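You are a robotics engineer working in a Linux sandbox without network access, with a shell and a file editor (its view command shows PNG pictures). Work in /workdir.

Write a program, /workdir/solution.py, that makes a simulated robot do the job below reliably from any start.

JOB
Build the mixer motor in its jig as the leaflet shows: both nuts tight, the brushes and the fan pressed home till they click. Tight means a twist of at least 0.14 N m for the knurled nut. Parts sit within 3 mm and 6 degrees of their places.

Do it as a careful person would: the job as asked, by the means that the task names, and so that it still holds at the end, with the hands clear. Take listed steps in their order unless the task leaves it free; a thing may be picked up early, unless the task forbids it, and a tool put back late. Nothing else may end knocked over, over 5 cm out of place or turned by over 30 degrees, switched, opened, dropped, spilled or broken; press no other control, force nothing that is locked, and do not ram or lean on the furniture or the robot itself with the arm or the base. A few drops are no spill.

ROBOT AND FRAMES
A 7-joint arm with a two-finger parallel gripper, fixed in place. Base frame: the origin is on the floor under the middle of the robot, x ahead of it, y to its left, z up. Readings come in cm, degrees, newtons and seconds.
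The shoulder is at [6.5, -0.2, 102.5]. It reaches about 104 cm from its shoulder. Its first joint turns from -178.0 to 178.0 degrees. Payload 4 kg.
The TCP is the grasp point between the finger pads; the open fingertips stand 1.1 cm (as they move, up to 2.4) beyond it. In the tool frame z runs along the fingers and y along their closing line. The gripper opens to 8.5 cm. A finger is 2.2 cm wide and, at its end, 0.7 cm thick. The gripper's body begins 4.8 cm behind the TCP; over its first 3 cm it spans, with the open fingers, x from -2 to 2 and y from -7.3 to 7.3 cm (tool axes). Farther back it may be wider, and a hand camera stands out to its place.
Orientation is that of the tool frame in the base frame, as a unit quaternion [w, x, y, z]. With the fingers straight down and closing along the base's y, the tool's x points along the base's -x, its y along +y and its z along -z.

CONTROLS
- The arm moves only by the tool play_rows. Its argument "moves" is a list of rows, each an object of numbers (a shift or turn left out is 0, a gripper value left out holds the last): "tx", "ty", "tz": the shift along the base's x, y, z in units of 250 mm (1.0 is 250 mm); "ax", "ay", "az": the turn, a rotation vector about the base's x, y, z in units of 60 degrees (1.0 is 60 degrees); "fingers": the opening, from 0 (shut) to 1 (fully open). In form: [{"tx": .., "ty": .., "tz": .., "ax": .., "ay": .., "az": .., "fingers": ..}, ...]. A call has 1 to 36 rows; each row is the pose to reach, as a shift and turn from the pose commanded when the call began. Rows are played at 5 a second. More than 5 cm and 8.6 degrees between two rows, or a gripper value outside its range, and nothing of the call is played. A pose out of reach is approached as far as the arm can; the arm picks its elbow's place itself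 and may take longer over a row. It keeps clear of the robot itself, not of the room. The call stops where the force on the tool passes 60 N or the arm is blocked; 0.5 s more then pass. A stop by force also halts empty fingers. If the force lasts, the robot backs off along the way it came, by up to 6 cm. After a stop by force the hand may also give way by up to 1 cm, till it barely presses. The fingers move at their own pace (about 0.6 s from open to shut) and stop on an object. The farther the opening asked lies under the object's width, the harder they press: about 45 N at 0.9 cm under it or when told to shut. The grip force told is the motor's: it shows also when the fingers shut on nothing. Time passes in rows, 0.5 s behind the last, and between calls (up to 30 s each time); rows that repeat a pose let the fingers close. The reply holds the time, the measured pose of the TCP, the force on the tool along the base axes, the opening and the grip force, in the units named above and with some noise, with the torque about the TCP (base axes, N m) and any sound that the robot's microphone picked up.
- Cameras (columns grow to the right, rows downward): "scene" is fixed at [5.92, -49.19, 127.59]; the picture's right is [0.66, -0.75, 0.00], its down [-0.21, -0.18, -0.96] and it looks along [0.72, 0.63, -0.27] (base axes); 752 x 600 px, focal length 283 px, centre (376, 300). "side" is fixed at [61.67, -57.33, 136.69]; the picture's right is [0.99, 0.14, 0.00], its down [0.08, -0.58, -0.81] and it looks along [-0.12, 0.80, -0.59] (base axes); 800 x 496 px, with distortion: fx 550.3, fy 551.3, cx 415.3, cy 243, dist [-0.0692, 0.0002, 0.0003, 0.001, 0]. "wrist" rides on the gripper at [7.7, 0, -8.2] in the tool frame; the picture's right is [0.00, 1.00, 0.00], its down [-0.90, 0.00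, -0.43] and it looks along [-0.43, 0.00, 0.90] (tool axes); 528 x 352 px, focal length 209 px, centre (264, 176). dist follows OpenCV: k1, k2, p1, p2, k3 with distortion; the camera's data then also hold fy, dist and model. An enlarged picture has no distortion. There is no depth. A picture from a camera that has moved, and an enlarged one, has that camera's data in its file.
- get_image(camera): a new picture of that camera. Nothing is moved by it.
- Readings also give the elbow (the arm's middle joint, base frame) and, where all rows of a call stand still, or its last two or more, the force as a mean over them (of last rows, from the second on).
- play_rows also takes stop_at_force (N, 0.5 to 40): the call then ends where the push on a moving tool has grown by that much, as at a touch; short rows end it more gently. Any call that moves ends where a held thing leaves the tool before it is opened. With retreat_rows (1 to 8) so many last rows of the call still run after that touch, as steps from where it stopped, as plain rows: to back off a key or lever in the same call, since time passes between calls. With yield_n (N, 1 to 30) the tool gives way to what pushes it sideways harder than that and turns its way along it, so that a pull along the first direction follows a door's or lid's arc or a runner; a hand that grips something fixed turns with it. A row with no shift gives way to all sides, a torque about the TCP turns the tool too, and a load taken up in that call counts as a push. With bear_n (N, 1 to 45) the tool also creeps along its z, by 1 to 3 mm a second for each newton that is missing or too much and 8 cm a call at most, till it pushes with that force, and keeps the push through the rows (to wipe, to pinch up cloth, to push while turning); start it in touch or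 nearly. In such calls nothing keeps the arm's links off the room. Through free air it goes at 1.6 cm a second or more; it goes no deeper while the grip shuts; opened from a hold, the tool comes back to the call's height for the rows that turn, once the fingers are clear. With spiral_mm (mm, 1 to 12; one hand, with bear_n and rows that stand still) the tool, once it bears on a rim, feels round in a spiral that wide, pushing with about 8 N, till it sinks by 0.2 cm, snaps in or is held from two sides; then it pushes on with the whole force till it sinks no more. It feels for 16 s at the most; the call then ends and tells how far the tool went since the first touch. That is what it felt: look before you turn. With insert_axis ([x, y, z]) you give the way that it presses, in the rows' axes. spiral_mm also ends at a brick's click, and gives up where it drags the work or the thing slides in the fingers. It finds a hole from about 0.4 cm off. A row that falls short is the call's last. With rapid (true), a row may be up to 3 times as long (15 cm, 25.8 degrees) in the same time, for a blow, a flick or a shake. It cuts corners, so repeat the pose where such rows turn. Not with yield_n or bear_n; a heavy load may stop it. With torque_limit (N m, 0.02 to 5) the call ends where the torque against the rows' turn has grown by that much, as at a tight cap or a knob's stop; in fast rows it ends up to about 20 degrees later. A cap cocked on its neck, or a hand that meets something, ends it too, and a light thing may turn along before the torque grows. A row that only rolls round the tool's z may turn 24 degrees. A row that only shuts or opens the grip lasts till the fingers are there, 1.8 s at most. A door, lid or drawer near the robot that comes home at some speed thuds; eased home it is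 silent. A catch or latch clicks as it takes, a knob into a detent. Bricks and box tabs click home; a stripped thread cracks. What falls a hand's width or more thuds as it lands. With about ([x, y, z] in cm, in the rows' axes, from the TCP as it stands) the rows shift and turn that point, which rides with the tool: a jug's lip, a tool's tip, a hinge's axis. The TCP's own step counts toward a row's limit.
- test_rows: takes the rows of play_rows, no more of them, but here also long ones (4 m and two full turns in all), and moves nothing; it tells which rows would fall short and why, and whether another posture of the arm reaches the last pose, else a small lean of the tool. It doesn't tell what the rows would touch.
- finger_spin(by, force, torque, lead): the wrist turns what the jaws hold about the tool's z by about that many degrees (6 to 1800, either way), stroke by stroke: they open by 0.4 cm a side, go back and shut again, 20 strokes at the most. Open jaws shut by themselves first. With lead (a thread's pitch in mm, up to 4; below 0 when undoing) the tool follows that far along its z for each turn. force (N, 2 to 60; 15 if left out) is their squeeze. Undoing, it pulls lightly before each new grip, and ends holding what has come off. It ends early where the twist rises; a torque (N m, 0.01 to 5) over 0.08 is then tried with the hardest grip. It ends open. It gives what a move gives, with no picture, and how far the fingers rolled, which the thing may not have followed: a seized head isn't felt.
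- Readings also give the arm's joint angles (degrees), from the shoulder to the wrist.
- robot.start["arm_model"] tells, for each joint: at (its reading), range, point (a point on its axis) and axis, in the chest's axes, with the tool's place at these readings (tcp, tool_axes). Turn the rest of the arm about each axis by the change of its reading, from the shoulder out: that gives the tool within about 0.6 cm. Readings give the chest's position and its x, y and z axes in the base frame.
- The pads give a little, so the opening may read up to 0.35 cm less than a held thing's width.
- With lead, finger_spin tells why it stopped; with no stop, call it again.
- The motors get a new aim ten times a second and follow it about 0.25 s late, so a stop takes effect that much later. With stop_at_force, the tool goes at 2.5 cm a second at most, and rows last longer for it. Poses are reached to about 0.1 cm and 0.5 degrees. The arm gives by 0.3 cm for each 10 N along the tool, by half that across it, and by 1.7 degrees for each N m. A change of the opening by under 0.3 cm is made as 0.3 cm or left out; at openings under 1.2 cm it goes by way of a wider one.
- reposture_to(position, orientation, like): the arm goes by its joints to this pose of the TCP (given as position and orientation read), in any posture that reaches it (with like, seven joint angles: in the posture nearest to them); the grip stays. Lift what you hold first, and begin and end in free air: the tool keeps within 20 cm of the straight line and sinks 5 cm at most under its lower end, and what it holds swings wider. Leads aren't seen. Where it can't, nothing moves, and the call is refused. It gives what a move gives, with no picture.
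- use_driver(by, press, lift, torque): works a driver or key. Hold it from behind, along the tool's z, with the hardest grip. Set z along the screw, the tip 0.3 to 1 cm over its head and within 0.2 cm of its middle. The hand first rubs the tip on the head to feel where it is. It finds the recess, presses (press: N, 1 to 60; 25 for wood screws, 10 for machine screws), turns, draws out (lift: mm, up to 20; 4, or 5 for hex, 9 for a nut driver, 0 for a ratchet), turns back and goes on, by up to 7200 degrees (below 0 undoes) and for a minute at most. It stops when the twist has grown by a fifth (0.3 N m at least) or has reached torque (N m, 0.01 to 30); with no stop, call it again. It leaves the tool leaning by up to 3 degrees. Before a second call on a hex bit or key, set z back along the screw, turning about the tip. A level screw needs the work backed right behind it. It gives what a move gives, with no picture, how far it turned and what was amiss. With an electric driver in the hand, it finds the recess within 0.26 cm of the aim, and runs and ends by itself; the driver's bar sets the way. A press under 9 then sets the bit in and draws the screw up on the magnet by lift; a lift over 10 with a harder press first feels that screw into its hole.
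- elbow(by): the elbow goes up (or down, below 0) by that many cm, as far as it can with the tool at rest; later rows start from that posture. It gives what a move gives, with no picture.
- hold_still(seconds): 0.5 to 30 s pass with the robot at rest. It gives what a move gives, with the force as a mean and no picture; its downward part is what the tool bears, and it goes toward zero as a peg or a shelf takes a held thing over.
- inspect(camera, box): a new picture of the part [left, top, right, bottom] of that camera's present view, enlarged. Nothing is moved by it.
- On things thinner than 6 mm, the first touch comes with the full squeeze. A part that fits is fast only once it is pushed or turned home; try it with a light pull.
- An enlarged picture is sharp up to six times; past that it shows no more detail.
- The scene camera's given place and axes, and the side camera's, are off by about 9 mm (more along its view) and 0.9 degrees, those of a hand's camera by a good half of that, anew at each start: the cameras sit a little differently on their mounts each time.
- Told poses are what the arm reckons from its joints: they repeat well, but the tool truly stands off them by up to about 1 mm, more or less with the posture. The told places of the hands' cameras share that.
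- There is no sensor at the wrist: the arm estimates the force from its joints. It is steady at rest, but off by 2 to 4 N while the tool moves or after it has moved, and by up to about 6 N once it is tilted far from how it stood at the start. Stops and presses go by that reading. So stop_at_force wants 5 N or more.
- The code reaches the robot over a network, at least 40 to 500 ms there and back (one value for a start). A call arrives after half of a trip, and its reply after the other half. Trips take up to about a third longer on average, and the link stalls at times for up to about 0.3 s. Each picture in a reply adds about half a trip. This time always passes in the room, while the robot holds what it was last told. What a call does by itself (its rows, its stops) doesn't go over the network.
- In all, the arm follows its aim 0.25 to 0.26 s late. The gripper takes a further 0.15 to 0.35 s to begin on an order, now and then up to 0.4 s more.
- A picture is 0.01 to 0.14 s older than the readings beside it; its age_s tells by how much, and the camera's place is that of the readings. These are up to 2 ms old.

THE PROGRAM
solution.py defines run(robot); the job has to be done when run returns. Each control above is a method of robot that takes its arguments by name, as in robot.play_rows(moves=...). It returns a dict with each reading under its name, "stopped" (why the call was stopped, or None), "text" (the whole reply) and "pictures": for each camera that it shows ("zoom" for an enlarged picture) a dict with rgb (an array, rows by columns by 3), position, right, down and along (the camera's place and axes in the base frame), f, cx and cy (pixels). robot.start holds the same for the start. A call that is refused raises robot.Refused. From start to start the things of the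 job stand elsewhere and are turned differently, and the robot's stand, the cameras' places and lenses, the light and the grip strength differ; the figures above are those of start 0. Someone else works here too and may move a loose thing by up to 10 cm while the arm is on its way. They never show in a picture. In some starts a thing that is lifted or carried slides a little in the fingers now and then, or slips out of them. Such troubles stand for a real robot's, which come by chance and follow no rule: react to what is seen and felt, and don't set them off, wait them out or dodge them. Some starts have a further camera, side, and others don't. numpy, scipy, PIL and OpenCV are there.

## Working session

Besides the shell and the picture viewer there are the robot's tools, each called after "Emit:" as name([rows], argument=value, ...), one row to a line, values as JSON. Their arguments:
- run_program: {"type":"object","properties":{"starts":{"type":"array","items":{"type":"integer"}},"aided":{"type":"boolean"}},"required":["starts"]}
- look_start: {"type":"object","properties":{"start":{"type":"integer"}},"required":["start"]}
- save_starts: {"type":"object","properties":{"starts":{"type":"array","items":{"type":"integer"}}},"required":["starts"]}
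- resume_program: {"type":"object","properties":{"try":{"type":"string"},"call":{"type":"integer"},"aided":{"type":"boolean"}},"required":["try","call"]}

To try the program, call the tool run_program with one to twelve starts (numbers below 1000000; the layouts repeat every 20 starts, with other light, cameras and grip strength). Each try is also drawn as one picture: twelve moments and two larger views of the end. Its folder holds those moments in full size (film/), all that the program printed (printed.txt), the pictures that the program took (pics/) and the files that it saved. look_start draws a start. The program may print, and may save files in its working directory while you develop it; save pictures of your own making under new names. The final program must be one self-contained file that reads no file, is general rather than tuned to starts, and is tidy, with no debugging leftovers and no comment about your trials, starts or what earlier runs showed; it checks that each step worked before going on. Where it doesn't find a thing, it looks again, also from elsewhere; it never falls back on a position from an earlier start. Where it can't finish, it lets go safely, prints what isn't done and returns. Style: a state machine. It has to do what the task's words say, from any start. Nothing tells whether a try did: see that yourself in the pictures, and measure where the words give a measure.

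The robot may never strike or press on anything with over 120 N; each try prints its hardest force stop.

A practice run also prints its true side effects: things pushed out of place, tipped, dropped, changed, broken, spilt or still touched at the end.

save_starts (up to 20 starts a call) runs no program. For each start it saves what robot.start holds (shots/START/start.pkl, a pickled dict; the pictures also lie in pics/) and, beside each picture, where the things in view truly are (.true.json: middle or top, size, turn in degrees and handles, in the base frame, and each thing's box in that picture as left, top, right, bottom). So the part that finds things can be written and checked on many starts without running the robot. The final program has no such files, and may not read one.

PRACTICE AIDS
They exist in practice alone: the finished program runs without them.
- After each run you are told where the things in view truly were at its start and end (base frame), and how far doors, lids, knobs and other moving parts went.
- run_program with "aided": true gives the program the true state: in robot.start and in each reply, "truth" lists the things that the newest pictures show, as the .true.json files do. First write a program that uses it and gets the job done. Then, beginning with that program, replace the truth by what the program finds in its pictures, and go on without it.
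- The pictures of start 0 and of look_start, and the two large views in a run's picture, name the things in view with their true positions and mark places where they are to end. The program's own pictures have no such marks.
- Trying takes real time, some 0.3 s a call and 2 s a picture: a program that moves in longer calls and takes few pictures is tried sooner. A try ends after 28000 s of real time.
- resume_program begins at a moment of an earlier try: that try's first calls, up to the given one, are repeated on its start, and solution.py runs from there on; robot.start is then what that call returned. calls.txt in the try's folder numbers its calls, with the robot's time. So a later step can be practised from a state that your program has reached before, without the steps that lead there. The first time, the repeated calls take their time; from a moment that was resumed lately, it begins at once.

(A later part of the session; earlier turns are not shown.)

```bash
cd /workdir && cat src/50_survey.py src/55_census.py
```

```text
# ---------------------------------------------------------------- survey and calibration

def on_plane(view, pixels, height):
    camera = view.camera
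    rays = np.c_[(pixels - view.centre) / view.f, np.ones(len(pixels))] @ camera[:3, :3].T
    return camera[:3, 3] + rays * (height - camera[2, 3]) / np.minimum(rays[:, 2:], -1e-3)


def table_height(views):
    """The height at which the views agree best on the marks of the blue table top."""
    marks = []
    for view in views:
        grey = np.log(view.smooth(1.5).sum(-1) + 10)
        table = cv2.blur(hue_map(view, "table"), (21, 21)) > 0.8
        marks.append(np.where(table, np.clip(grey - cv2.GaussianBlur(grey, (0, 0), 6), -0.1, 0.1), 0).astype(np.float32))
    pixels = np.stack(np.meshgrid(np.arange(4, views[0].size[0], 6), np.arange(4, views[0].size[1], 6)), -1).reshape(-1, 2)
    heights = views[0].camera[2, 3] - np.arange(22, 65, 0.4)
    scores = np.zeros(len(heights))
    for i, view in enumerate(views):
        own = marks[i][pixels[:, 1], pixels[:, 0]]
        spots = pixels[own != 0]
        for other, mark in zip(views[i + 1:i + 4], marks[i + 1:i + 4]):
            if len(spots) > 50 and apart(other.tool, view.tool) > 5:
                grid = np.stack([other.project(on_plane(view, spots, z)) for z in heights]).astype(np.float32)
                scores += cv2.remap(mark, grid[..., 0], grid[..., 1], cv2.INTER_LINEAR) @ own[own != 0]
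    return float(heights[scores.argmax()])


def find_jig(views, table):
    """The best match to the jig among the patches of bare wood."""
    best = (None, 0.0)
    for view in views:
        wood = cv2.blur(hue_map(view, "wood"), (3, 3)) > 0.5
        for patch in cv2.findContours(wood.astype(np.uint8), cv2.RETR_EXTERNAL, cv2.CHAIN_APPROX_SIMPLE)[0]:
            outline = on_plane(view, patch[:, 0].astype(float), table + 1.5)[:, :2].astype(np.float32)
            (x, y), (length, width), angle = cv2.minAreaRect(outline)
            if length < width:
                length, width, angle = width, length, angle + 90
            if abs(length - 15.5) < 3 and abs(width - 10.5) < 3:
                found = search(SOLIDS["jig"], pose((x, y, table), turn(Z, angle)), [view], 1.8, 0.3, (-3, 0, 3), 1.8)
                best = max(best, found, key=lambda pair: pair[1])
    return best[0]


def calibrate(eye, views, jig):
    """Set the camera's mount so that all views agree on the jig. Returns the jig's pose and the misfit."""
    solid = SOLIDS["jig"]
    marks = np.array([(a * 6.5, b * 4, 1.8) for a in (1, -1) for b in (1, -1)] + [(*at, 1.8) for at in FEET])
    seen = []
    for view in views:
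        placed, _ = search(solid, jig, [view], 2.4, 0.3, (-2.5, 0, 2.5), 2.1)
        placed, share = refine(solid, placed, [view], (1, 1, 1, 1.5, 1.5, 2), 0.5)
        if share > 0.4:
            seen.append((view, view.project(carry(placed, marks))))
    if len(seen) < 5:
        return jig, math.inf
    sigma = np.array([0.6, 0.6, 0.9, 0.6, 0.6, 0.6, 3, 3, 3, 5])

    def unpack(x):
        return eye.told @ twist(x[:6]), nudged(jig, np.r_[x[6:9], 0, 0, x[9]])

    def misfits(x):
        mount, placed = unpack(x)
        local = [carry(inv(view.tool @ mount) @ placed, marks) for view, _ in seen]
        return np.concatenate([((view.pixels(p) - pixels) * p[:, 2:] / view.f).ravel() for (view, pixels), p in zip(seen, local)])

    x = least_squares(lambda x: np.r_[misfits(x) / 0.08, x / sigma], np.zeros(10), loss="soft_l1").x
    eye.mount, placed = unpack(x)
    eye.doubt = 0.25
    return placed, float(np.median(np.abs(misfits(x))))


# ---------------------------------------------------------------- finding the things on the bench

# How many there are of a kind, its hues, and the attitudes in which it rests, each with the
# turn about the vertical after which it looks the same (0: any turn).
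Kind = namedtuple("Kind", "count hues rests")
UPRIGHT, LYING, INVERTED = np.eye(3), turn(Y, 90), turn(Y, 180)
KINDS = {
    "board": Kind(1, ("wood",), [(UPRIGHT, 360)]),
    "block": Kind(1, ("brown",), [(UPRIGHT, 90)]),
    "armature": Kind(1, ("dark", "copper", "pale", "wood"), [(LYING, 360)]),
    "field coil": Kind(1, ("dark", "copper", "pale"), [(UPRIGHT, 180)]),
    "lower bracket": Kind(1, ("pale",), [(UPRIGHT, 180)]),
    "upper bracket": Kind(1, ("pale",), [(UPRIGHT, 180)]),
    "air baffle": Kind(1, ("pale",), [(UPRIGHT, 180)]),
    "fan": Kind(1, ("pale",), [(UPRIGHT, 30)]),
    "brush": Kind(2, ("red",), [(UPRIGHT, 360)]),
    "bearing": Kind(2, ("pale", "dark"), [(UPRIGHT, 0)]),
    "nut": Kind(2, ("pale",), [(UPRIGHT, 0), (INVERTED, 0), (LYING, 360)]),
    "sleeve": Kind(2, ("dark",), [(UPRIGHT, 0), (LYING, 180)]),
}
ROLLERS = ("armature", "sleeve", "nut")


def at_rest(solid, rotation, point):
    """The pose in which a solid, turned so, has its middle over the point and its foot at the point's height."""
    lowest = (solid.skin @ rotation[2]).min() - solid.cell / 2
    return pose(np.r_[point[:2] - rotation[:2] @ solid.middle, point[2] - lowest], rotation)


def likely_turns(kind, placed):
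    """The pose, and those that a thing of this kind is easily mistaken in."""
    pivot, step = {"brush": ((-0.85, 0, 0), 30), "armature": ((0, 0, 7.3), 180), "board": ((0, 0, 0), 180), "fan": ((0, 0, 0), 10)}.get(kind, ((0, 0, 0), 360))
    return [nudged(placed, (0, 0, 0, 0, 0, yaw), pivot) for yaw in range(0, 30 if kind == "fan" else 360, step)]


class Chart:
    """What some views show of the bench, laid out on a grid."""

    def __init__(self, bench, views, centre, reach, cell=0.4):
        self.bench, self.views, self.cell = bench, views, cell
        across = np.arange(-reach, reach + cell / 2, cell)
        self.points = np.stack(np.meshgrid(centre[0] + across, centre[1] + across, [bench.height], indexing="ij"), -1)[:, :, 0]
        self.open = [np.ones(view.rgb.shape[:2], np.float32) for view in views]

    def blank(self, thing):
        """Count the pixels of a known thing as telling nothing about others."""
        for view, pixels in zip(self.views, self.open):
            pixels[silhouette(view, thing.solid, thing.pose, 0.15)] = 0

    def keep_to(self, outline):
        """Count the pixels beyond the table's edge as telling nothing."""
        for view, pixels in zip(self.views, self.open):
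            grid = np.stack(np.meshgrid(np.arange(2, view.size[0], 4), np.arange(2, view.size[1], 4)), -1)
            inside = inset(outline, on_plane(view, grid.reshape(-1, 2), self.bench.height)).reshape(grid.shape[:2]) > 0.4
            pixels *= cv2.resize(inside.astype(np.float32), tuple(view.size), interpolation=cv2.INTER_NEAREST)

    def gather(self, maps, points):
        """The mean of the views' maps at these points, and how many views show each."""
        total, count = np.zeros(points.shape[:2], np.float32), np.zeros(points.shape[:2], np.float32)
        for view, values, pixels in zip(self.views, maps, self.open):
            frame = inv(view.camera).astype(np.float32)
            grid = view.pixels(points.astype(np.float32) @ frame[:3, :3].T + frame[:3, 3]).astype(np.float32)
            total += cv2.remap(values * pixels, grid, None, cv2.INTER_LINEAR)
            count += cv2.remap(pixels, grid, None, cv2.INTER_LINEAR)
        return total / np.maximum(count, 0.3), count

    def hue(self, *hues):
        return self.gather([hue_map(view, *hues) for view in self.views], self.points)

    def stencil(self, kind, rotation):
        """The top of a thing and a rim round it, in cells: for each, its height (or -1)."""
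        solid = SOLIDS[kind]
        skin = solid.skin[solid.skin[:, 0] < 0] if kind == "brush" else solid.skin
        points = carry(at_rest(solid, rotation, np.zeros(3)), skin)
        half = int(np.abs(points[:, :2]).max() / self.cell) + 5
        cells = np.round(points[:, :2] / self.cell).astype(int) + half
        top = np.full((2 * half + 1,) * 2, -1, np.float32)
        np.maximum.at(top, tuple(cells.T), points[:, 2])
        top[top > 8] = -1
        top = cv2.morphologyEx(top, cv2.MORPH_CLOSE, np.ones((3, 3) if solid.step > 0.2 else (1, 1)))
        away, nearest = distance_transform_edt(top < 0, return_indices=True)
        return top, np.where((away > 1.1) & (away < 3.1), top[tuple(nearest)], -1)

    def proposals(self, kind, most):
        """Poses at which the kind's hues fill its outline and stop at its rim, the likeliest first."""
        solid, maps = SOLIDS[kind], [hue_map(view, *KINDS[kind].hues) for view in self.views]
        floor = self.points.copy()
        if solid.size < 4:
            floor[..., 2] = self.bench.support(self.points, kind)
        layers, found, allowed = {}, [], inset(self.bench.outline, self.points) > 0
        for rest, period in KINDS[kind].rests:
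            best, turns = np.full(allowed.shape, -1.0), np.zeros(allowed.shape)
            for yaw in np.arange(0, period or 1, np.clip(50 / solid.size, 4, 30)):
                means = []
                for heights in self.stencil(kind, turn(Z, yaw) @ rest):
                    levels, total, weight = np.round(heights / 0.8), 0, 0
                    for level in np.unique(levels[heights >= 0]):
                        if level not in layers:
                            value, count = self.gather(maps, floor + 0.8 * level * Z)
                            layers[level] = np.dstack([value, np.ones_like(value)]) * np.minimum(count / 1.5, 1)[..., None]
                        kernel = ((levels == level) & (heights >= 0)).astype(np.float32) / (heights >= 0).sum()
                        sums = cv2.filter2D(layers[level], -1, kernel, borderType=cv2.BORDER_CONSTANT)
                        total, weight = total + sums[..., 0], weight + sums[..., 1]
                    means.append(total / np.maximum(weight, 0.6))
                score = np.where(allowed, means[0] - 0.7 * means[1], -1)
                turns[score > best] = yaw
                best = np.maximum(best, score)
            peaks = np.argwhere((best > 0.12) & (best == maximum_filter(best, 2 * int(solid.size / 2 / self.cell) + 3)))
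            found += [(best[i, j], at_rest(solid, turn(Z, turns[i, j]) @ rest, floor[i, j]), period) for i, j in peaks]
        return sorted(found, key=lambda f: -f[0])[:most]

    def confirm(self, kind, guess, period, *ignored):
        """Fit a proposal to the edges in the views that show it best. Returns the pose and how well it fits."""
        solid = SOLIDS[kind]
        middle = carry(guess, solid.middle)
        points = carry(guess, solid.skin[::max(1, len(solid.skin) // 60)])
        views = sorted(self.views, key=lambda view: between(view.camera[:3, 3] - middle, Z) / 90 - view.holds(view.project(points)).mean())[:4]
        screens = self.bench.screens(middle, *ignored)
        grain, step = max(0.2, solid.size / 45), np.clip(25 / solid.size, 2, 10)
        tried = [search(solid, start, views, 5 * grain, grain, (-step, 0, step) if period else (0,), 2 * grain, screens)
                 for start in likely_turns(kind, guess)]
        placed, score = max(tried, key=lambda pair: pair[1])
        shown, whole = (sum(len(view.visible(solid, placed, others)) for view in views) for others in (screens, ()))
        sunk = self.bench.support(carry(placed, solid.middle), kind) - carry(placed, solid.skin)[:, 2].min()
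        return placed, score * min(1.0, 1.5 * shown / max(whole, 1)) * (0.75 if sunk > 0.8 else 1)


def inset(outline, points):
    """How far points lie inside a convex outline."""
    sides = np.roll(outline, -1, 0) - outline
    normals = sides[:, ::-1] * (-1, 1) / np.linalg.norm(sides, axis=1, keepdims=True)
    normals *= np.sign(((outline.mean(0) - outline) * normals).sum(1))[:, None]
    depth = np.full(points.shape[:-1], np.inf)
    for corner, normal in zip(outline, normals):
        depth = np.minimum(depth, (points[..., :2] - corner) @ normal)
    return depth


def table_outline(chart):
    blue, count = chart.hue("table")
    cells = cv2.morphologyEx(((blue > 0.8) & (count > 0.9)).astype(np.uint8), cv2.MORPH_OPEN, np.ones((7, 7)))
    return cv2.convexHull(chart.points[cells > 0][:, :2].astype(np.float32))[:, 0]


def find_leaflet(chart, viewer):
    """The leaflet stands on its long edge and faces the viewer: table before its foot, paper behind."""
    (blue, count), (paper, _) = chart.hue("table"), chart.hue("pale")
    seen = np.minimum(count, 1)
    ahead = chart.points - viewer
    cells = np.arange(-round(26 / chart.cell), round(26 / chart.cell) + 1) * chart.cell
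    offsets = np.stack(np.meshgrid(cells, cells, [0.0], indexing="ij"), -1)[:, :, 0]
    best = (0.0, None)
    for yaw in range(0, 360, 3):
        x, y, _ = np.moveaxis(offsets @ turn(Z, yaw), -1, 0)
        sheet = (np.abs(x) < 21) & (y > 0) & (y < 3)
        around = (np.abs(x) < 25) & (np.abs(y) < 3) & ~sheet
        score = sum(cv2.filter2D(hue * seen, -1, (zone / zone.sum()).astype(np.float32), borderType=cv2.BORDER_CONSTANT)
                    for hue, zone in ((paper - blue, sheet), (blue - paper, around)))
        score[ahead @ turn(Z, yaw)[:, 1] < 0.5 * np.hypot(ahead[..., 0], ahead[..., 1])] = 0
        if score.max() > best[0]:
            best = (score.max(), pose(chart.points.reshape(-1, 3)[score.argmax()], turn(Z, yaw) @ turn(X, 62.5)))
    note("leaflet", score=best[0])
    return [Thing("leaflet", best[1])] if best[0] > 0.7 else []


def overlaps(thing, other):
    """Whether two things would have to fill the same space."""
    small, big = sorted((thing, other), key=lambda one: one.solid.size)
    if np.linalg.norm(thing.centre - other.centre) < 0.6 * small.solid.size + 0.3:
        return True
    return big.solid.covers(carry(inv(big.pose), small.skin)).mean() > 0.35


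def census(chart, wanted):
    """Find the wanted kinds (a list, with repeats) and put them on the bench. Returns the new things."""
    bench, wanted, new = chart.bench, list(wanted), []
    chart.keep_to(bench.outline)
    for thing in bench.things:
        if thing.kind not in ("jig", "board"):
            chart.blank(thing)
    small = [kind for kind in KINDS if KINDS[kind].count == 2]
    for kinds in [[kind] for kind in KINDS if kind not in small] + [small]:
        found = []
        for kind in set(kinds) & set(wanted):
            for hue, guess, period in chart.proposals(kind, 30 if kind in small else 4):
                placed, edge = chart.confirm(kind, guess, period)
                found.append((edge + 0.3 * hue, Thing(kind, placed)))
        found.sort(key=lambda pair: -pair[0])
        note("census", kinds=kinds, found=found)
        for score, thing in found:
            if score > 0.36 and thing.kind in wanted and not any(overlaps(thing, other) for other in bench.things + bench.mirages):
                wanted.remove(thing.kind)
                new.append(thing)
                bench.things.append(thing)
                if thing.kind != "board":
                    chart.blank(thing)
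    return new


def still_there(chart, thing):
    placed, score = chart.confirm(thing.kind, thing.pose, 0, thing)
    return score > 0.22 and np.linalg.norm(carry(placed, thing.solid.middle) - thing.centre) < 1.0


def settled(bench, kind, placed):
    """The nearest pose in which the thing rests flat on its support, and by how many cm it differs."""
    solid, options = SOLIDS[kind], []
    middle = carry(placed, solid.middle)
    for rest, _ in KINDS[kind].rests:
        up = placed[:3, :3] @ rest[2]
        if kind in ROLLERS and abs(rest[2, 2]) < 0.5:
            up = unit(Z - placed[2, 2] * placed[:3, 2] + 1e-9)
        flat = at_rest(solid, swing(up, Z) @ placed[:3, :3], np.r_[middle[:2], bench.support(middle, kind)])
        options.append((flat, farthest(solid, flat, placed)))
    return min(options, key=lambda pair: pair[1])


def fit_closely(bench, thing, views):
    """Fit a loose thing to close views. Returns its pose, the share of its contour found, and whether it rests flat."""
    solid, screens = thing.solid, bench.screens(thing.centre, thing)
    rough = max(0.14, solid.size / 40)

    def best_of(guesses, keep):
        tried = sorted((search(solid, guess, views, 6 * rough, rough, (0,), 5 * rough, screens) for guess in guesses), key=lambda pair: -pair[1])
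        fits = [refine(solid, guess, views, (0.4, 0.4, 0.4, 6, 6, 5), 0.3, screens) for guess, _ in tried[:keep]]
        return max(fits, key=lambda pair: pair[1])

    guesses = likely_turns(thing.kind, thing.pose)
    if thing.kind in ("nut", "sleeve"):
        guesses += [nudged(thing.pose, np.r_[0, 0, 0, rotvec(turn(Z, yaw) @ rest @ inv(thing.pose)[:3, :3])], solid.middle)
                    for rest, period in KINDS[thing.kind].rests for yaw in range(0, period or 1, 30)]
    placed, share = best_of(guesses, 2)
    flat, off = settled(bench, thing.kind, placed)
    if off > 0.3 or share < 0.4:
        leans = [nudged(placed, np.r_[0, 0, 0, turn(Z, yaw) @ X * angle], solid.middle)
                 for angle in np.array([0.5, 1]) * min(24, 110 / solid.size) for yaw in range(0, 360, 45)]
        placed, share = max((placed, share), best_of(leans, 3), key=lambda pair: pair[1])
        flat, off = settled(bench, thing.kind, placed)
    note("free fit", share=share, off=off)
    if off < 0.45:
        flat, flat_share = refine(solid, flat, views, (0.3, 0.3, 0.003, 0.02, 0.02, 3), 0.2, screens)
        if off < 0.3 or flat_share > share - 0.06:
            return flat, flat_share, True
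    return placed, share, False
```

```bash
cd /workdir && cat src/60_grasp.py src/62_staging.py
```

```text
# ---------------------------------------------------------------- the steps, and grasps that suit them

# A grip pinches a line that runs along the part's z, from z0 to z1. `yaws` are the headings of the
# hand camera in the part's frame (None: any); the pads keep above `floor` (None: the grip only serves to shift the part).
Grip = namedtuple("Grip", "at z0 z1 floor width yaws cost")
ROUND = ("bearing", "armature", "sleeve", "nut")
ACROSS = (0, 180)
ALONG = (90, 270)
ASLANT = tuple(a + b for a in ACROSS for b in (-45, -30, -15, 15, 30, 45))
GRIPS = {
    "lower bracket": [Grip(at, 13.6, 16.5, 13.4, 0.58, yaws, cost) for at in STUDS for yaws, cost in ((ALONG, 0), (None, 0.6))],
    "bearing": [Grip((0, 0), 0.25, 0.7, 0.24, 2.2, None, 0)],
    "air baffle": [Grip((0, 0), 0.8, 1.7, 0.8, 6.1, ACROSS, 0), Grip((0, 0), 0.8, 1.7, 0.8, 6.1, ASLANT, 0.8)],
    "field coil": [Grip((0, 0), 3.8, 6.3, 3.5, 5.5, ACROSS, 0), Grip((0, 0), 3.8, 6.3, 3.5, 5.7, ASLANT, 1.5)],
    "armature": [Grip((0, 0), 11.5, 13.5, 10.9, 2.38, None, 0), Grip((0, 0), 6, 9, 3, 3.57, None, 3),
                 Grip((0, 0), 0.2, 1.8, None, 0.78, None, 6), Grip((0, 0), 14.7, 16.2, None, 0.78, None, 6)],
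    "sleeve": [Grip((0, 0), 2.2, 4.2, 1.2, 1.2, None, 0)],
    "upper bracket": [Grip((0, 0), 1.2, 3.1, 1.0, 6.4, ACROSS, 0)]
                     + [Grip((0, y), 1.2, 3.1, 0.8, 2.2, ALONG, 3) for y in (2.5, -2.5)],
    "nut": [Grip((0, 0), 0.7, 1.6, 0.8, 1.9, None, 0)],
    "brush": [Grip((-1.35, 0), 0, 1.4, 0.2, 1.4, (0,), 0), Grip((-0.85, 0), 0, 1.4, None, 1.4, ACROSS, 0),
              Grip((0, 0), 0.3, 1.1, None, 3.4, ALONG, 2)],
    "fan": [Grip((0, 0), 0, 1.2, 0.1, 5.0, None, 0)],
}

# A step brings a part to one of its `homes` in the motor's frame, going along `way` for `lead` cm from
# where it first meets the motor; the last `tight` cm take force. It may be let go `drops` short of home.
# `pitch` is the range of angles between the fingers and the part's axis, with the best in the middle.
# It is aimed from `hover` cm off, by the `guide`: how far round the entry to look, and at which parts.
Step = namedtuple("Step", "title kind homes way lead tight drops pitch hover guide")
BY_STUD, BY_STUDS = (3.4, ("lower bracket",)), (7.0, ("lower bracket",))


def turned(home, step):
    return [home @ spin(Z, angle) for angle in range(0, 360, step)]


STEPS = [
    Step("lower bracket", "lower bracket", turned(shift(), 180), -Z, 0.8, 0, (0,), (-15, 0, 35), 1.2, (10.0, ("jig",))),
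    Step("lower bearing", "bearing", turned(shift(z=1.7), 15), -Z, 0.4, 0.4, (0.16,), (30, 35, 50), 1.2, (6.0, ("lower bracket",))),
    Step("air baffle", "air baffle", turned(shift(z=3.6), 180), -Z, 11.7, 0, (2.0, 2.3, 2.6, 3.0), (-10, 0, 20), 2.0, BY_STUDS),
    Step("field coil", "field coil", turned(shift(z=4.28), 180), -Z, 11.4, 0, (0,), (-10, 0, 20), 2.0, BY_STUDS),
    Step("armature", "armature", turned(shift(z=0.8), 15), -Z, 10.7, 0, (0,), (-10, 0, 60), 1.0, (7.0, None)),
    *[Step("sleeve", "sleeve", turned(shift(x, 0, 10.45), 15), -Z, 6.25, 0, (0, 0.5), (-10, 0, 50), 2.0, BY_STUD) for x, _ in STUDS],
    Step("upper bracket", "upper bracket", turned(shift(z=12.15), 180), -Z, 3.85, 0, (0,), (-10, 0, 20), 2.5, BY_STUDS),
    Step("upper bearing", "bearing", turned(shift(z=15.5), 15), -Z, 3.0, 2.8, (0.16,), (0, 0, 0), 2.5, (3.4, ("armature",))),
    *[Step("nut", "nut", turned(shift(x, 0, 15.22), 15), -Z, 1.45, 0.6, (0.3,), (0, 0, 0), 2.5, BY_STUD) for x, _ in STUDS],
    *[Step("brush", "brush", [shift(0, 3.2 * side, 12.3) @ spin(Z, -90 * side)], -side * Y, 1.7, 0.8, (0.8,), (0, 0, 0), 1.0,
           (5.0, ("upper bracket",))) for side in (1, -1)],
    Step("fan", "fan", turned(shift(z=17.0), 30), -Z, 1.5, 1.2, (0,), (0, 0, 0), 5.0, (3.4, ("armature",))),
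]
Grasp = namedtuple("Grasp", "hold grip pitch")      # `hold` is the tool's pose in the part's frame
Placing = namedtuple("Placing", "cost home drop")


def pad_corners(width):
    tip = tip_reach(width)
    return np.array([(x, 0, z) for x in (-1.1, 1.1) for z in (tip, tip - 3.8)])


def grasps(thing, arm, table, pitches, fitting):
    """Grasps from above that keep off the table, for fitting the thing or for shifting it, each with its cost."""
    up = thing.pose[2, :3]
    outward = thing.pose[:3, :3].T @ (thing.centre - arm.shoulder) * (1, 1, 0)
    level = heading(up if np.hypot(*up[:2]) > 0.15 else outward)
    for grip in [grip for grip in GRIPS[thing.kind] if grip.floor is not None or not fitting]:
        tip, corners = tip_reach(grip.width), pad_corners(grip.width)
        line = np.c_[np.tile(grip.at, (12, 1)), np.linspace(grip.z0, grip.z1, 12)]
        for yaw in grip.yaws or level + np.arange(0, 360, 15):
            for pitch in pitches:
                rotation = turn(Z, yaw) @ turn(Y, -pitch) @ tool_down(0)
                if rotation[:, 2] @ up > -0.45 or abs(rotation[:, 1] @ up) > (0.45 if fitting else 0.72):
                    continue
                for aside in (0,) if pitch == 0 and up[2] > 0.9 else (0, -0.4, 0.4, -0.7, 0.7, -0.88, 0.88):
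                    hold = pose(line.mean(0) - rotation @ (aside, 0, tip - 1.4), rotation)
                    lowest = min(hand_lowest(thing.pose @ hold, opening) for opening in (grip.width, open_wide(grip)))
                    back = (table + 0.17 - lowest) / -(rotation[:, 2] @ up)
                    if fitting and rotation[2, 2] < -0.2:
                        back = max(back, (grip.floor - carry(hold, corners)[:, 2].min()) / -rotation[2, 2])
                    hold = hold @ shift(z=-max(back, 0))
                    local = carry(inv(hold), line)
                    inside = (np.abs(local[:, 0]) < 1.02) & (local[:, 2] < tip - 0.03)
                    if inside.mean() > 0.4:
                        off_centre = abs(local[inside, 0].mean())
                        yield grip.cost + 1.5 * (1 - inside.mean()) + 0.2 * off_centre + 2 * abs(rotation[:, 1] @ up), Grasp(hold, grip, pitch)


def tightness(gap, least=0.15):
    return math.inf if gap < least else 0.25 * max(0.0, 1 / gap - 1)


def open_wide(grip):
    return min(FULL_OPEN, grip.width + 1.2)


def pick_cost(thing, grasp, room):
    opening, tool = open_wide(grasp.grip), thing.pose @ grasp.hold
    if hand_gap(grasp.hold, opening, thing.solid.skin, 0.3) < 0.2:
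        return math.inf
    return tightness(min(room.hand_gap(tool @ shift(z=-back), opening, 1.0) for back in (0, 2, 4.5)), 0.1)


def best_placing(arm, room, step, frame, hold, width):
    """The cheapest way to bring a part, held so, to one of the step's homes."""
    way, best = frame[:3, :3] @ step.way, Placing(math.inf, None, 0)
    homes = [home @ spin(Z, -heading(hold[:, 1])) for home in step.homes] if step.kind in ROUND else step.homes
    costs = [max(strain(arm, pose(-way * back) @ frame @ home @ hold) for back in (0, step.lead + step.hover)) for home in homes]
    for cost, index in sorted(zip(costs, range(len(costs)))):
        for drop in step.drops:
            if cost + 0.5 * (drop - step.drops[0]) < best.cost:
                tool = frame @ homes[index] @ hold
                gap = min(room.hand_gap(pose(-way * back) @ tool, width + 0.8, 1.0)
                          for back in np.linspace(drop + 0.12, max(step.lead, 3), 3))
                best = min(best, Placing(cost + 0.5 * (drop - step.drops[0]) + tightness(gap, 0.08), homes[index], drop), key=lambda p: p.cost)
    return best


def best_grasp(arm, room, thing, candidates, place_cost):
    """The cheapest of these grasps, counting the pick and what follows it."""
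    ranked = []
    for cost, grasp in candidates:
        tool = thing.pose @ grasp.hold
        cost += max(strain(arm, tool), strain(arm, shift(z=4) @ tool), strain(arm, tool @ shift(z=-4.5)))
        cost += sum(1.5 for tried in thing.tried if apart(tried, tool) < 1.5 and np.trace(tried[:3, :3].T @ tool[:3, :3]) > 2.9)
        if cost < math.inf:
            ranked.append((cost, grasp))
    best_cost, best = math.inf, None
    for cost, grasp in sorted(ranked, key=lambda pair: pair[0]):
        if cost < best_cost:
            cost += pick_cost(thing, grasp, room)
        if cost < best_cost:
            cost += place_cost(grasp)
        if cost < best_cost:
            best_cost, best = cost, grasp
    return best_cost, best


def grasp_for_step(arm, room, thing, step, frame):
    least, best, most = step.pitch
    known = {}

    def place_cost(grasp):
        hold = grasp.hold
        if step.kind in ROUND:
            hold = spin(Z, -heading(hold[:, 1])) @ hold
        key = (np.round(hold, 2) + 0.0).tobytes()
        if key not in known:
            known[key] = best_placing(arm, room, step, frame, hold, grasp.grip.width).cost
        return known[key]

    candidates = grasps(thing, arm, room.bench.support(thing.centre, thing.kind), range(least, most + 1, 5), True)
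    return best_grasp(arm, room, thing, [(cost + abs(grasp.pitch - best) / 25, grasp) for cost, grasp in candidates], place_cost)


# ---------------------------------------------------------------- putting a thing down for a better grasp

class Staging:
    """Ways to put a thing down on bare table. `sequel` tells what it then costs to go on with it."""

    def __init__(self, arm, bench, thing, sequel):
        self.arm, self.bench, self.thing, self.sequel = arm, bench, thing, sequel
        self.room, self.sequels, self.known = Room(bench, thing), {}, {}
        self.taken = cKDTree(np.vstack([other.skin for other in bench.things + bench.mirages if other is not thing])[:, :2])
        self.spots = self.free_spots()

    def free_spots(self):
        """Points with room round them within easy reach, well apart, each with its cost."""
        arm, jig = self.arm, self.bench.all("jig")[0]
        polar = np.array([(bearing, distance) for bearing in np.arange(-40, 100, 2.0) for distance in range(40, 68, 2)])
        angle = np.radians(polar[:, 0])
        points = arm.shoulder[:2] + polar[:, 1:] * np.c_[np.cos(angle), np.sin(angle)]
        clear = self.taken.query(points)[0] - min(self.thing.solid.size, 4.5)
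        edge = inset(self.bench.outline, points) - min(self.thing.solid.size, 4.5)
        costs = (3 * ramp(clear, 5.5, 0.8) + 2 * ramp(edge, 10, 2) + ramp(np.abs(polar[:, 1] - 54), 5, 16)
                 + ramp(np.linalg.norm(points - jig.centre[:2], axis=1), 18, 8)
                 + np.linalg.norm(points - self.thing.centre[:2], axis=1) / 50)
        spots = []
        for i in np.argsort(costs):
            if clear[i] > 0.8 and edge[i] > 2 and len(spots) < 6 and all(math.dist(points[i], p[:2]) > 6 for _, p in spots):
                spots.append((costs[i], np.r_[points[i], self.bench.height]))
        return spots

    def after(self, index, placed):
        lying = abs(placed[2, 2]) < 0.5
        yaw = heading(placed[:, 2]) if lying else 0 if self.thing.kind in (*ROUND, "fan") else heading(placed[:, 0])
        key = (index, round(placed[2, 2]), round(yaw / 30) % 12)
        if key not in self.sequels:
            self.sequels[key] = self.sequel(Thing(self.thing.kind, placed))
        return self.sequels[key]

    def best(self, hold, width):
        """The cheapest resting pose for the thing, held so, and its cost."""
        arm, solid, options = self.arm, self.thing.solid, []
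        attitudes = {round(rest[2, 2]) for rest, _ in KINDS[self.thing.kind].rests}
        for quarter in range(0, 360, 90):
            rotation = turn(hold[:3, 1] * (1, 1, 0), quarter)
            if round(rotation[2, 2]) in attitudes and (rotation @ hold[:3, 2])[2] < -0.45:
                for index, (cost, point) in enumerate(self.spots):
                    first = at_rest(solid, rotation, point)
                    if hand_lowest(first @ hold, width + 0.8) > self.bench.height - 0.1:
                        for yaw in range(0, 360, 30):
                            placed = nudged(first, (0, 0, 0, 0, 0, yaw), solid.middle)
                            options.append((cost + strain(arm, placed @ hold), index, placed))
        best_cost, best = math.inf, None
        for cost, index, placed in sorted(options, key=lambda option: option[0]):
            if cost < best_cost:
                footprint, tool = carry(placed, solid.skin[::5]), placed @ hold
                if self.taken.query(footprint[:, :2])[0].min() < 0.8 or inset(self.bench.outline, footprint).min() < 1.5:
                    continue
                cost += strain(arm, tool @ shift(z=-4.5)) + 2 * tightness(self.room.hand_gap(tool, min(width + 0.8, FULL_OPEN), 1.0), 0.5)
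            if cost < best_cost:
                cost += self.after(index, placed)
            if cost < best_cost:
                best_cost, best = cost, placed
        return best_cost, best

    def grasp(self):
        """The cheapest grasp with which to shift the thing, and its cost."""
        def place_cost(grasp):
            hold = grasp.hold
            if self.thing.kind in ROUND:
                hold = spin(Z, -heading(hold[:, 1])) @ hold
            key = (np.round(hold, 1) + 0.0).tobytes()
                self.known[key] = self.best(hold, grasp.grip.width)[0]

        thing = self.thing
        candidates = grasps(thing, self.arm, self.bench.support(thing.centre, thing.kind), range(-180, 180, 10), False)
        leaning = [(cost + between((thing.pose @ grasp.hold)[:3, 2], -Z) / 50, grasp) for cost, grasp in candidates]
        return best_grasp(self.arm, self.room, thing, leaning, place_cost)


def lies_on(upper, lower):
    """Whether a thing that does not rest flat has some of its body right over the other."""
    if upper.flat or np.linalg.norm(upper.centre - lower.centre) > upper.solid.size + lower.solid.size:
        return False
    above, below = upper.skin, lower.skin
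    distance, nearest = cKDTree(below[:, :2]).query(above[:, :2])
    near = distance < 0.3
    return bool(near.any() and above[near, 2].mean() > below[nearest[near], 2].mean())


def crowds(thing, frame):
    """Whether a loose thing lies where the lower bracket is to stand."""
    return bool((np.abs(carry(inv(frame), thing.skin)[:, :2]) < (5.3, 3.2)).all(1).any())
```

```bash
cd /workdir && cat src/70_hand.py dev/harness.py
```

```text
# ---------------------------------------------------------------- the hand at work

SQUEEZE = {"air baffle": 0.6, "fan": 0.9}       # how far under a thing's width the fingers are told to go, if not 1 cm


def fit_in_hand(view, thing, grip, guess, screens, spread, usual):
    """The pose of a held thing, and the share of its contour found.

    One picture tells distances poorly, so the plainest account that fits is taken: the thing lies within
    `spread` of the guess; or, with less than the `usual` share there, it has sunk and turned, or slid any way.
    """
    axes, pivot = view.tool[:3, :3], (*grip.at, (grip.z0 + grip.z1) / 2)
    span = np.arange(-20, 21) * 0.11
    offsets = np.array([(x, 0, z) for x in span for z in span]) @ axes.T
    doubts = 0.06 * np.hypot(offsets[:, 0], offsets[:, 1]) + np.where(offsets[:, 2] > 0, 0.06, -0.02) * offsets[:, 2]

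    def placing(x):
        """For a shift, then turns about the closing line, the thing's axis and the tool's x."""
        return nudged(guess, np.r_[x[:3], rotvec(turn(axes[:, 1], x[3]) @ turn(guess[:3, 2], x[4]) @ turn(axes[:, 0], x[5]))], pivot)

    def scan(pitches, rolls):
        turns = [np.array([0, 0, 0, pitch, roll, 0.0]) for pitch in pitches for roll in rolls]
        scores = np.array([sweep(thing.solid, placing(x), offsets, [view], 0.11, screens) - doubts for x in turns])
        best, offset = np.unravel_index(scores.argmax(), scores.shape)
        return np.r_[offsets[offset], turns[best][3:]]

    def fit(start, sigma, margin):
        x, share = align([(view, thing.solid, placing, screens)], (*sigma, 0.4), 0.3, start)
        return share - margin, placing(x), share

    near = fit(None, (*spread, 1), 0)
    if near[0] > 0.92 * usual:
        return near[1:]
    step = float(np.clip(18 / thing.solid.size, 2.0, 8))
    slid = scan(np.arange(-round(45 / step), round(45 / step) + 1) * step, [0])
    if thing.kind not in ROUND:
        slid = scan([slid[3]], np.arange(-5, 6) * 2.5)
        slid = scan(slid[3] + np.arange(-3, 4) * step, [slid[4]])
    fits = [near, fit(slid, (0.04, 0.04, 2, 20, 6), 0.06), fit(slid, (2, 2, 2, 20, 6), 0.16)]
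    note("hand fit", shares=[found[2] for found in fits])
    return max(fits, key=lambda found: found[0])[1:]


class Worker:
    """Looking, carrying and gripping, with a record of the bench and of what the hand holds."""

    def __init__(self, robot):
        self.arm, self.bench = Arm(robot), None
        self.held = self.grasp = self.hold = self.origin = None
        self.unsure, self.shares = False, []

    def room(self, *ignored):
        load = carry(inv(self.hold), self.held.solid.skin[::2]) if self.held else None
        return Room(self.bench, self.held, *ignored, load=load)

    # -- moving

    def approach(self, goal, opening=None):
        """Follow a free way toward the goal. Returns whether the tool got there."""
        arm = self.arm
        for _ in range(4):
            path = route(arm, self.room(), goal, opening or arm.opening, 2.5 if self.held else 4.0)
            if arm.play(path or [goal], opening) or not arm.shied:
                break
        if arm.stopped and not arm.shied:
            raise Trouble("the arm was stopped on its way")
        if 1.0 < apart(arm.tool, goal) < 4.0:
            arm.go(goal, 2.0)
        return apart(arm.tool, goal) < 1.0 and np.linalg.norm(rotvec(goal @ inv(arm.tool))) < 5

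    def rise(self, anew=False):
        """Go up into the free air, and take the arm's usual posture there if it has lost it, or `anew`."""
        arm = self.arm
        bearing, roll = arm.here()[[0, 5]]
        arrived = self.approach(arm.from_polar([bearing, 45, arm.shoulder[2] + 8, 0, 0, np.clip(roll, -140, 140)]))
        if (anew or arm.twisted or not arrived) and arm.tool[2, 3] > arm.shoulder[2]:
            arm.reposture()

    def travel(self, goal, opening=None):
        """Go there past everything. The fingers narrow at the start of the way, but widen at its end."""
        arm = self.arm
        narrow = opening if opening is not None and opening < arm.opening else None
        if arm.twisted or not self.approach(goal, narrow):
            self.rise(anew=True)
            if not self.approach(goal, narrow):
                raise Trouble("the arm fell short")
        if opening is not None and opening > arm.opening + 0.3:
            arm.set_fingers(opening)

    def edge_on(self, goal, pace, force=7):
        """Go straight on toward the goal until the tool is really held up. Returns whether it got there."""
        arm = self.arm
        for _ in range(8):
            before = apart(arm.tool, goal)
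            if arm.go(goal, pace, stop_at_force=force):
                return True
            if before - apart(arm.tool, goal) < 0.07:
                break
        return False

    # -- looking

    def viewpoints(self, point, distance):
        """Poses from which the hand camera has this point before it, clear of the fingers."""
        arm = self.arm
        bearing = arm.polar(pose(point))[0]
        ray = unit(arm.eye.mount[:3, :3] @ (0, -0.1, 1))
        for lean in (0, -15, -30, -45, 15):
            for roll in range(-140, 141, 35):
                rotation = arm.from_polar([bearing, 1, 0, 0, lean, roll])[:3, :3]
                yield pose(point - rotation @ (arm.eye.mount[:3, 3] + ray * distance), rotation), abs(lean) / 60

    def view_of(self, thing, earlier, margin):
        """Go where the thing shows well, from a new side, and take its picture."""
        arm, room = self.arm, self.room()
        points = carry(thing.pose, thing.solid.contours(carry(inv(thing.pose), thing.centre + 30 * Z))[:, :3])
        middle, size = (points.min(0) + points.max(0)) / 2, np.linalg.norm(np.ptp(points, axis=0)) / 2
        screens, ranked, roll = self.bench.screens(middle, thing), [], arm.here()[5]
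        for extra in (0, 4, 8, 14):
            for tool, cost in self.viewpoints(middle, 12.4 + 1.3 * (size + margin) + extra):
                sight = carry(tool, arm.eye.mount[:3, 3]) - middle
                cost += extra / 10 + strain(arm, tool) + apart(tool, arm.tool) / 60 + abs(arm.polar(tool)[5] - roll) / 250
                cost += sum(max(0, 42 - between(sight, view.camera[:3, 3] - middle)) / 14 for view in earlier)
                cost += max(0, between(sight, Z) - 35) / 15
                ranked.append((cost, tool))
        best_cost, best = math.inf, None
        for cost, tool in sorted(ranked, key=lambda pair: pair[0]):
            if cost < best_cost and room.gap(tool, FULL_OPEN) > 2.5:
                hidden = np.zeros(len(points[::8]), bool)
                for solid, at in screens:
                    hidden |= solid.hides(carry(inv(at), points[::8] + 0.1 * Z), carry(inv(at) @ tool, arm.eye.mount[:3, 3]))
                if cost + 4 * hidden.mean() < best_cost:
                    best_cost, best = cost + 4 * hidden.mean(), tool
        if best is None:
            raise Trouble(f"there is no place from which to see the {thing.kind}")
        self.travel(best, FULL_OPEN)
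        return arm.look_at(points, margin)

    def views_of(self, thing, margin=2.0):
        first = self.view_of(thing, [], margin)
        return [first, self.view_of(thing, [first], margin)]

    # -- gripping

    def take(self, thing, grasp):
        """Pick the thing up, after a last look at it from close by."""
        arm, opening = self.arm, open_wide(grasp.grip)
        thing.tried.append(thing.pose @ grasp.hold)
        self.travel(thing.pose @ grasp.hold @ shift(z=-4.5), opening)
        view = arm.look_at(thing.skin[::10], 0.8)
        screens = self.bench.screens(thing.centre, thing)
        placed, share = refine(thing.solid, thing.pose, [view], (0.15, 0.15, 0.02, 0.2, 0.2, 0.5), 0.3, screens)
        note("pre-grasp", thing, placed, share, [view])
        if share < 0.33:
            raise Trouble(f"the {thing.kind} is no longer there")
        thing.pose = placed
        goal = thing.pose @ grasp.hold
        if not self.edge_on(goal, 0.4):
            arm.go(arm.tool @ shift(z=-4), 1.0)
            raise Trouble(f"the fingers met something at the {thing.kind}")
        for _ in range(3):
            if apart(goal, arm.tool) > 0.06:
                arm.go(goal, 0.5)
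        arm.set_fingers(max(0.0, grasp.grip.width - SQUEEZE.get(thing.kind, 1.0)))
        note("closed", width=arm.opening, want=grasp.grip.width, force=arm.force, err=arm.tool[:3, 3] - goal[:3, 3])
        if not -0.5 < arm.opening - grasp.grip.width < 0.25:
            arm.set_fingers(opening)
            arm.go(arm.tool @ shift(z=-4), 1.0)
            raise Trouble(f"the fingers missed the {thing.kind}")
        hold = inv(thing.pose) @ arm.tool
        hold = hold @ shift(y=carry(inv(hold), (*grasp.grip.at, grasp.grip.z1))[1])
        self.held, self.grasp, self.hold, self.shares = thing, grasp, hold, [0.4]
        arm.gripping, thing.tried = True, []
        self.check_hold((0.08, 0.08, 0.015, 0.3))
        self.origin = thing.pose
        arm.go(shift(z=4) @ arm.tool, 0.7)

    def check_hold(self, spread=(0.03, 0.03, 0.3, 2.0), least=0.0):
        """See how the thing lies in the fingers, and record that if it has moved by `least`. Returns whether it has slid."""
        arm, thing, before = self.arm, self.held, self.hold
        notable = 0.1 + 0.025 * thing.solid.size
        for _ in range(2):
            view = arm.look_at(carry(arm.tool @ inv(self.hold), thing.solid.skin[::10]), 1.0)
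            guess = view.tool @ inv(self.hold)
            screens = self.bench.screens(guess[:3, 3], thing)
            placed, share = fit_in_hand(view, thing, self.grasp.grip, guess, screens, spread, max(self.shares))
            self.shares.append(share)
            moved = farthest(thing.solid, guess, placed)
            note("in hand", thing, placed, share, [view], by=moved, slid=(inv(view.tool) @ placed @ self.hold)[:3, 3], turn=rotvec(inv(view.tool) @ placed @ self.hold))
            if share > 0.3 and moved > least * notable:
                self.hold = inv(placed) @ view.tool
            if moved < 0.6:
                break
        thing.pose = arm.tool @ inv(self.hold)
        swung = between(self.hold[2, :3], self.grasp.hold[2, :3]) > (4 if thing.kind == "armature" else 20)
        self.unsure = share < 0.3 or swung
        slid = farthest(thing.solid, inv(before), inv(self.hold)) > notable
        if slid or self.unsure:
            note("SLID", kind=thing.kind, by=farthest(thing.solid, inv(before), inv(self.hold)), unsure=self.unsure)
        return slid

    def let_go(self):
        arm, thing, width = self.arm, self.held, self.grasp.grip.width
        thing.pose, arm.gripping = arm.tool @ inv(self.hold), False
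        self.held = self.grasp = self.hold = None
        arm.set_fingers(min(FULL_OPEN, width + 0.8))


# ======== development harness
import pickle, sys, types, time, traceback, os
LOG = {'n': 0, 'file': None, 'robot': None, 'truth': {}}
def fmt(v):
    if isinstance(v, (np.ndarray, list, tuple)) and len(v) and not isinstance(v[0], str): return np.array2string(np.asarray(v, float), precision=2, suppress_small=True).replace('\n', '')
    return f'{v:.2f}' if isinstance(v, float) else str(v)
def log(*a):
    with open('log.txt', 'a') as f: print(f"[{LOG['robot'].calls}]", *a, file=f)
def note(what, thing=None, placed=None, share=None, views=(), show=None, **kw):
    s = what
    if thing is not None:
        s += f' {thing.kind} share {share:.2f} at {fmt(carry(placed, thing.solid.middle))} moved {fmt(carry(placed, thing.solid.middle) - thing.centre)} rot {fmt(rotvec(placed @ inv(thing.pose)))}'
        show = (views, [(thing.solid, placed)])
        if what in ('verified', 'located', 'traced') and 'truth' in LOG['robot'].start:
            LOG['robot'].hold_still(seconds=0.5)
            T = [t for t in LOG['truth'].values() if NAMES.get(t['name']) == thing.kind]
            if T: t = min(T, key=lambda t: math.dist(t['centre'], carry(placed, thing.solid.middle))); s += f" TRUE {t['centre']} tilt {t['tilt']}"
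    elif share is not None: kw['share'] = share
    if show:
        ims = []
        for v in show[0]:
            im = np.ascontiguousarray(v.rgb.copy())
            for solid, at in show[1]:
                job = LOG['job']
                others = job.bench.screens(at[:3, 3], thing) if job.bench else []
                others = [(a, b) for a, b in others if not (a.prisms is solid.prisms and apart(b, at) < 1)]
                e = v.visible(solid, at, others)
                for u, w in v.project(carry(at, e[:, :3])): cv2.circle(im, (int(u * 16), int(w * 16)), 12, (0, 255, 0), -1, cv2.LINE_AA, 4)
            ims.append(im)
        name = f"n{LOG['robot'].calls:04d}_{what.replace(' ', '')}.jpg"
        cv2.imwrite(name, np.hstack(ims)[..., ::-1], [cv2.IMWRITE_JPEG_QUALITY, 85])
    if what == 'push' and LOG.get('watch'):
        LOG['truth'].clear(); LOG['robot'].hold_still(seconds=0.5); kw['T'] = str([true(k) for k in LOG['watch']])
    if what in ('census', 'free fit'): return
    log(s, ' '.join(f'{k}={fmt(v)}' for k, v in kw.items()))
class Counting:
    def __init__(self, robot, calls=0): self._r, self.calls, self.start, self.Refused = robot, calls, robot.start, robot.Refused
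    def __getattr__(self, name):
        f = getattr(self._r, name)
        def call(**kw):
            r = f(**kw); self.calls += 1
            if r.get('stopped') and 'stop_at_force' not in kw: log('STOP', name, r['stopped'])
            if 'heard' in r['text']: log('HEARD', heard(r['text']))
            if 'joint angles' in r and (abs(r['joint angles'][4]) > 150 or abs(r['joint angles'][2]) > 95): log('JOINTS', r['joint angles'])
            if r.get('stopped') and 'stop_at_force' in kw and 'changed by as much' not in r['stopped']: log('STOP', r['stopped'])
            olds = list(LOG['truth'])
            for t in r.get('truth', []) or []:
                old = [k for k in olds if k[0] == t['name']]; job = LOG.get('job')
                if len(old) < sum(u['name'] == t['name'] for u in r['truth']) or len(old) < (KINDS[NAMES[t['name']]].count if NAMES.get(t['name']) in KINDS else 1): old = []
                if job and job.bench and old and min(math.dist(k[1], t['centre']) for k in old) > 0.6 and not (job.held and job.held.kind == NAMES.get(t['name'])) and math.dist(t['centre'][:2], job.jig.centre[:2]) > 6:
                    log('MOVED', t['name'], t['centre'], t['tilt'], 'from', min((k[1] for k in old), key=lambda c: math.dist(c, t['centre'])), 'tcp', r.get('position'))
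                for k in [k for k in LOG['truth'] if k[0] == t['name'] and math.dist(k[1], t['centre']) < 1]: del LOG['truth'][k]
                LOG['truth'][t['name'], tuple(t['centre'])] = t
            return r
        return call
def heard(text): return [l for l in text.split('\n') if any(k in l for k in ('sound', 'click', 'thud', 'heard'))]
def stock(job, new):
    T = truth_census(job)
    def err(a): return min([np.linalg.norm(a.centre - t.centre) for t in T if t.kind == a.kind] or [99])
    log('stock', ' '.join(f'{a.kind[:4]}{err(a):.1f}' for a in new), 'missing', job.missing())
def surveyed(job): job.arm.read(job.arm.robot.hold_still(seconds=0.5))
NAMES = {"lower bracket": "lower bracket", "sealed bearing": "bearing", "mixer armature": "armature", "air baffle": "air baffle", "field coil": "field coil", "upper bracket": "upper bracket", "spacer sleeve": "sleeve", "knurled nut": "nut", "carbon brush": "brush", "cooling fan": "fan", "drilled block": "block", "parts board": "board", "leaflet": "leaflet"}
def from_truth(t):
    kind = NAMES.get(t['name'])
    if not kind: return None
    R = turn(Z, t['yaw']); c = np.array(t['centre'], float)
    if kind == 'leaflet': return Thing(kind, pose(np.r_[c[:2], 72] - R @ Y * 9.65, R @ turn(X, 62.5)))
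    if kind == 'brush': R = turn(Z, t['yaw'] + 90)
    elif t['tilt'] > 5: R = R @ turn(X, t['tilt'])
    return Thing(kind, pose(c - R @ SOLIDS[kind].middle, R))
def truth_census(job): return [x for x in map(from_truth, LOG['truth'].values()) if x]
if 'census' not in globals(): census = truth_census
class P(pickle.Pickler):
    def persistent_id(self, o):
        if isinstance(o, Counting): return 'robot'
        if isinstance(o, type) and o.__name__ in globals() and globals()[o.__name__] is o and o.__module__ == Thing.__module__: return 'class ' + o.__name__
        if isinstance(o, Solid) : return 'solid ' + [k for k, v in SOLIDS.items() if v.prisms is o.prisms][0]
class U(pickle.Unpickler):
    def persistent_load(self, i):
        return LOG['robot'] if i == 'robot' else globals()[i[6:]] if i.startswith('class') else SOLIDS[i[6:]]
View.__getstate__ = lambda self: {**self.__dict__, 'blurred': {}, 'fields': {}}
def run(robot):
    LOG['robot'] = r = Counting(robot)
    if RESUME:
        job, state, r.calls = U(open(RESUME, 'rb')).load()
        state = FROM_STATE or state
        for k, v in dict(reason=None, entering=False, fast=True, mends=0, unsure=False, shares=[0.4], origin=None).items(): job.__dict__.setdefault(k, v)
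        job.arm.__dict__.setdefault('gripping', job.held is not None)
        for t in (job.bench.things if job.bench else []): t.__dict__.setdefault('tried', [])
    else: job, state = Job(r), 'survey'
    LOG['job'] = job; t0 = time.time()
    try:
        if 'hook' in globals(): state = hook(job, state)
        while state:
            log('==', state, STEPS[min(len(job.done), 13)].title, f't={time.time() - t0:.0f}')
            with open(f's{r.calls:04d}_{len(job.done)}_{state}.pkl', 'wb') as f: P(f).dump((job, state, r.calls))
            if STOP and (len(job.done), state) == STOP: break
            state = job.advance(state) if hasattr(job, 'advance') else getattr(job, state)()
    except Exception:
        log(traceback.format_exc()[-900:])
    print('done', len(job.done), state, job.reason)
def side(job, point, name, half=3.0, cam='side'):
    p = pickle.load(open(f'/workdir/shots/{START}/start.pkl', 'rb'))['pictures'][cam]
    q = carry(inv(camera_pose(p)), point); u, v = q[:2] / q[2] * p['f'] + (p['cx'], p['cy']); h = max(half * p['f'] / q[2], 40)
    z = LOG['robot'].inspect(camera=cam, box=[int(u - 1.6 * h), int(v - h), int(u + 1.6 * h), int(v + h)])['pictures']['zoom']
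    cv2.imwrite(name + '.jpg', z['rgb'][..., ::-1])
def true(kind): return [(t['centre'], t['tilt']) for t in LOG['truth'].values() if NAMES.get(t['name']) == kind]
START = 0
```

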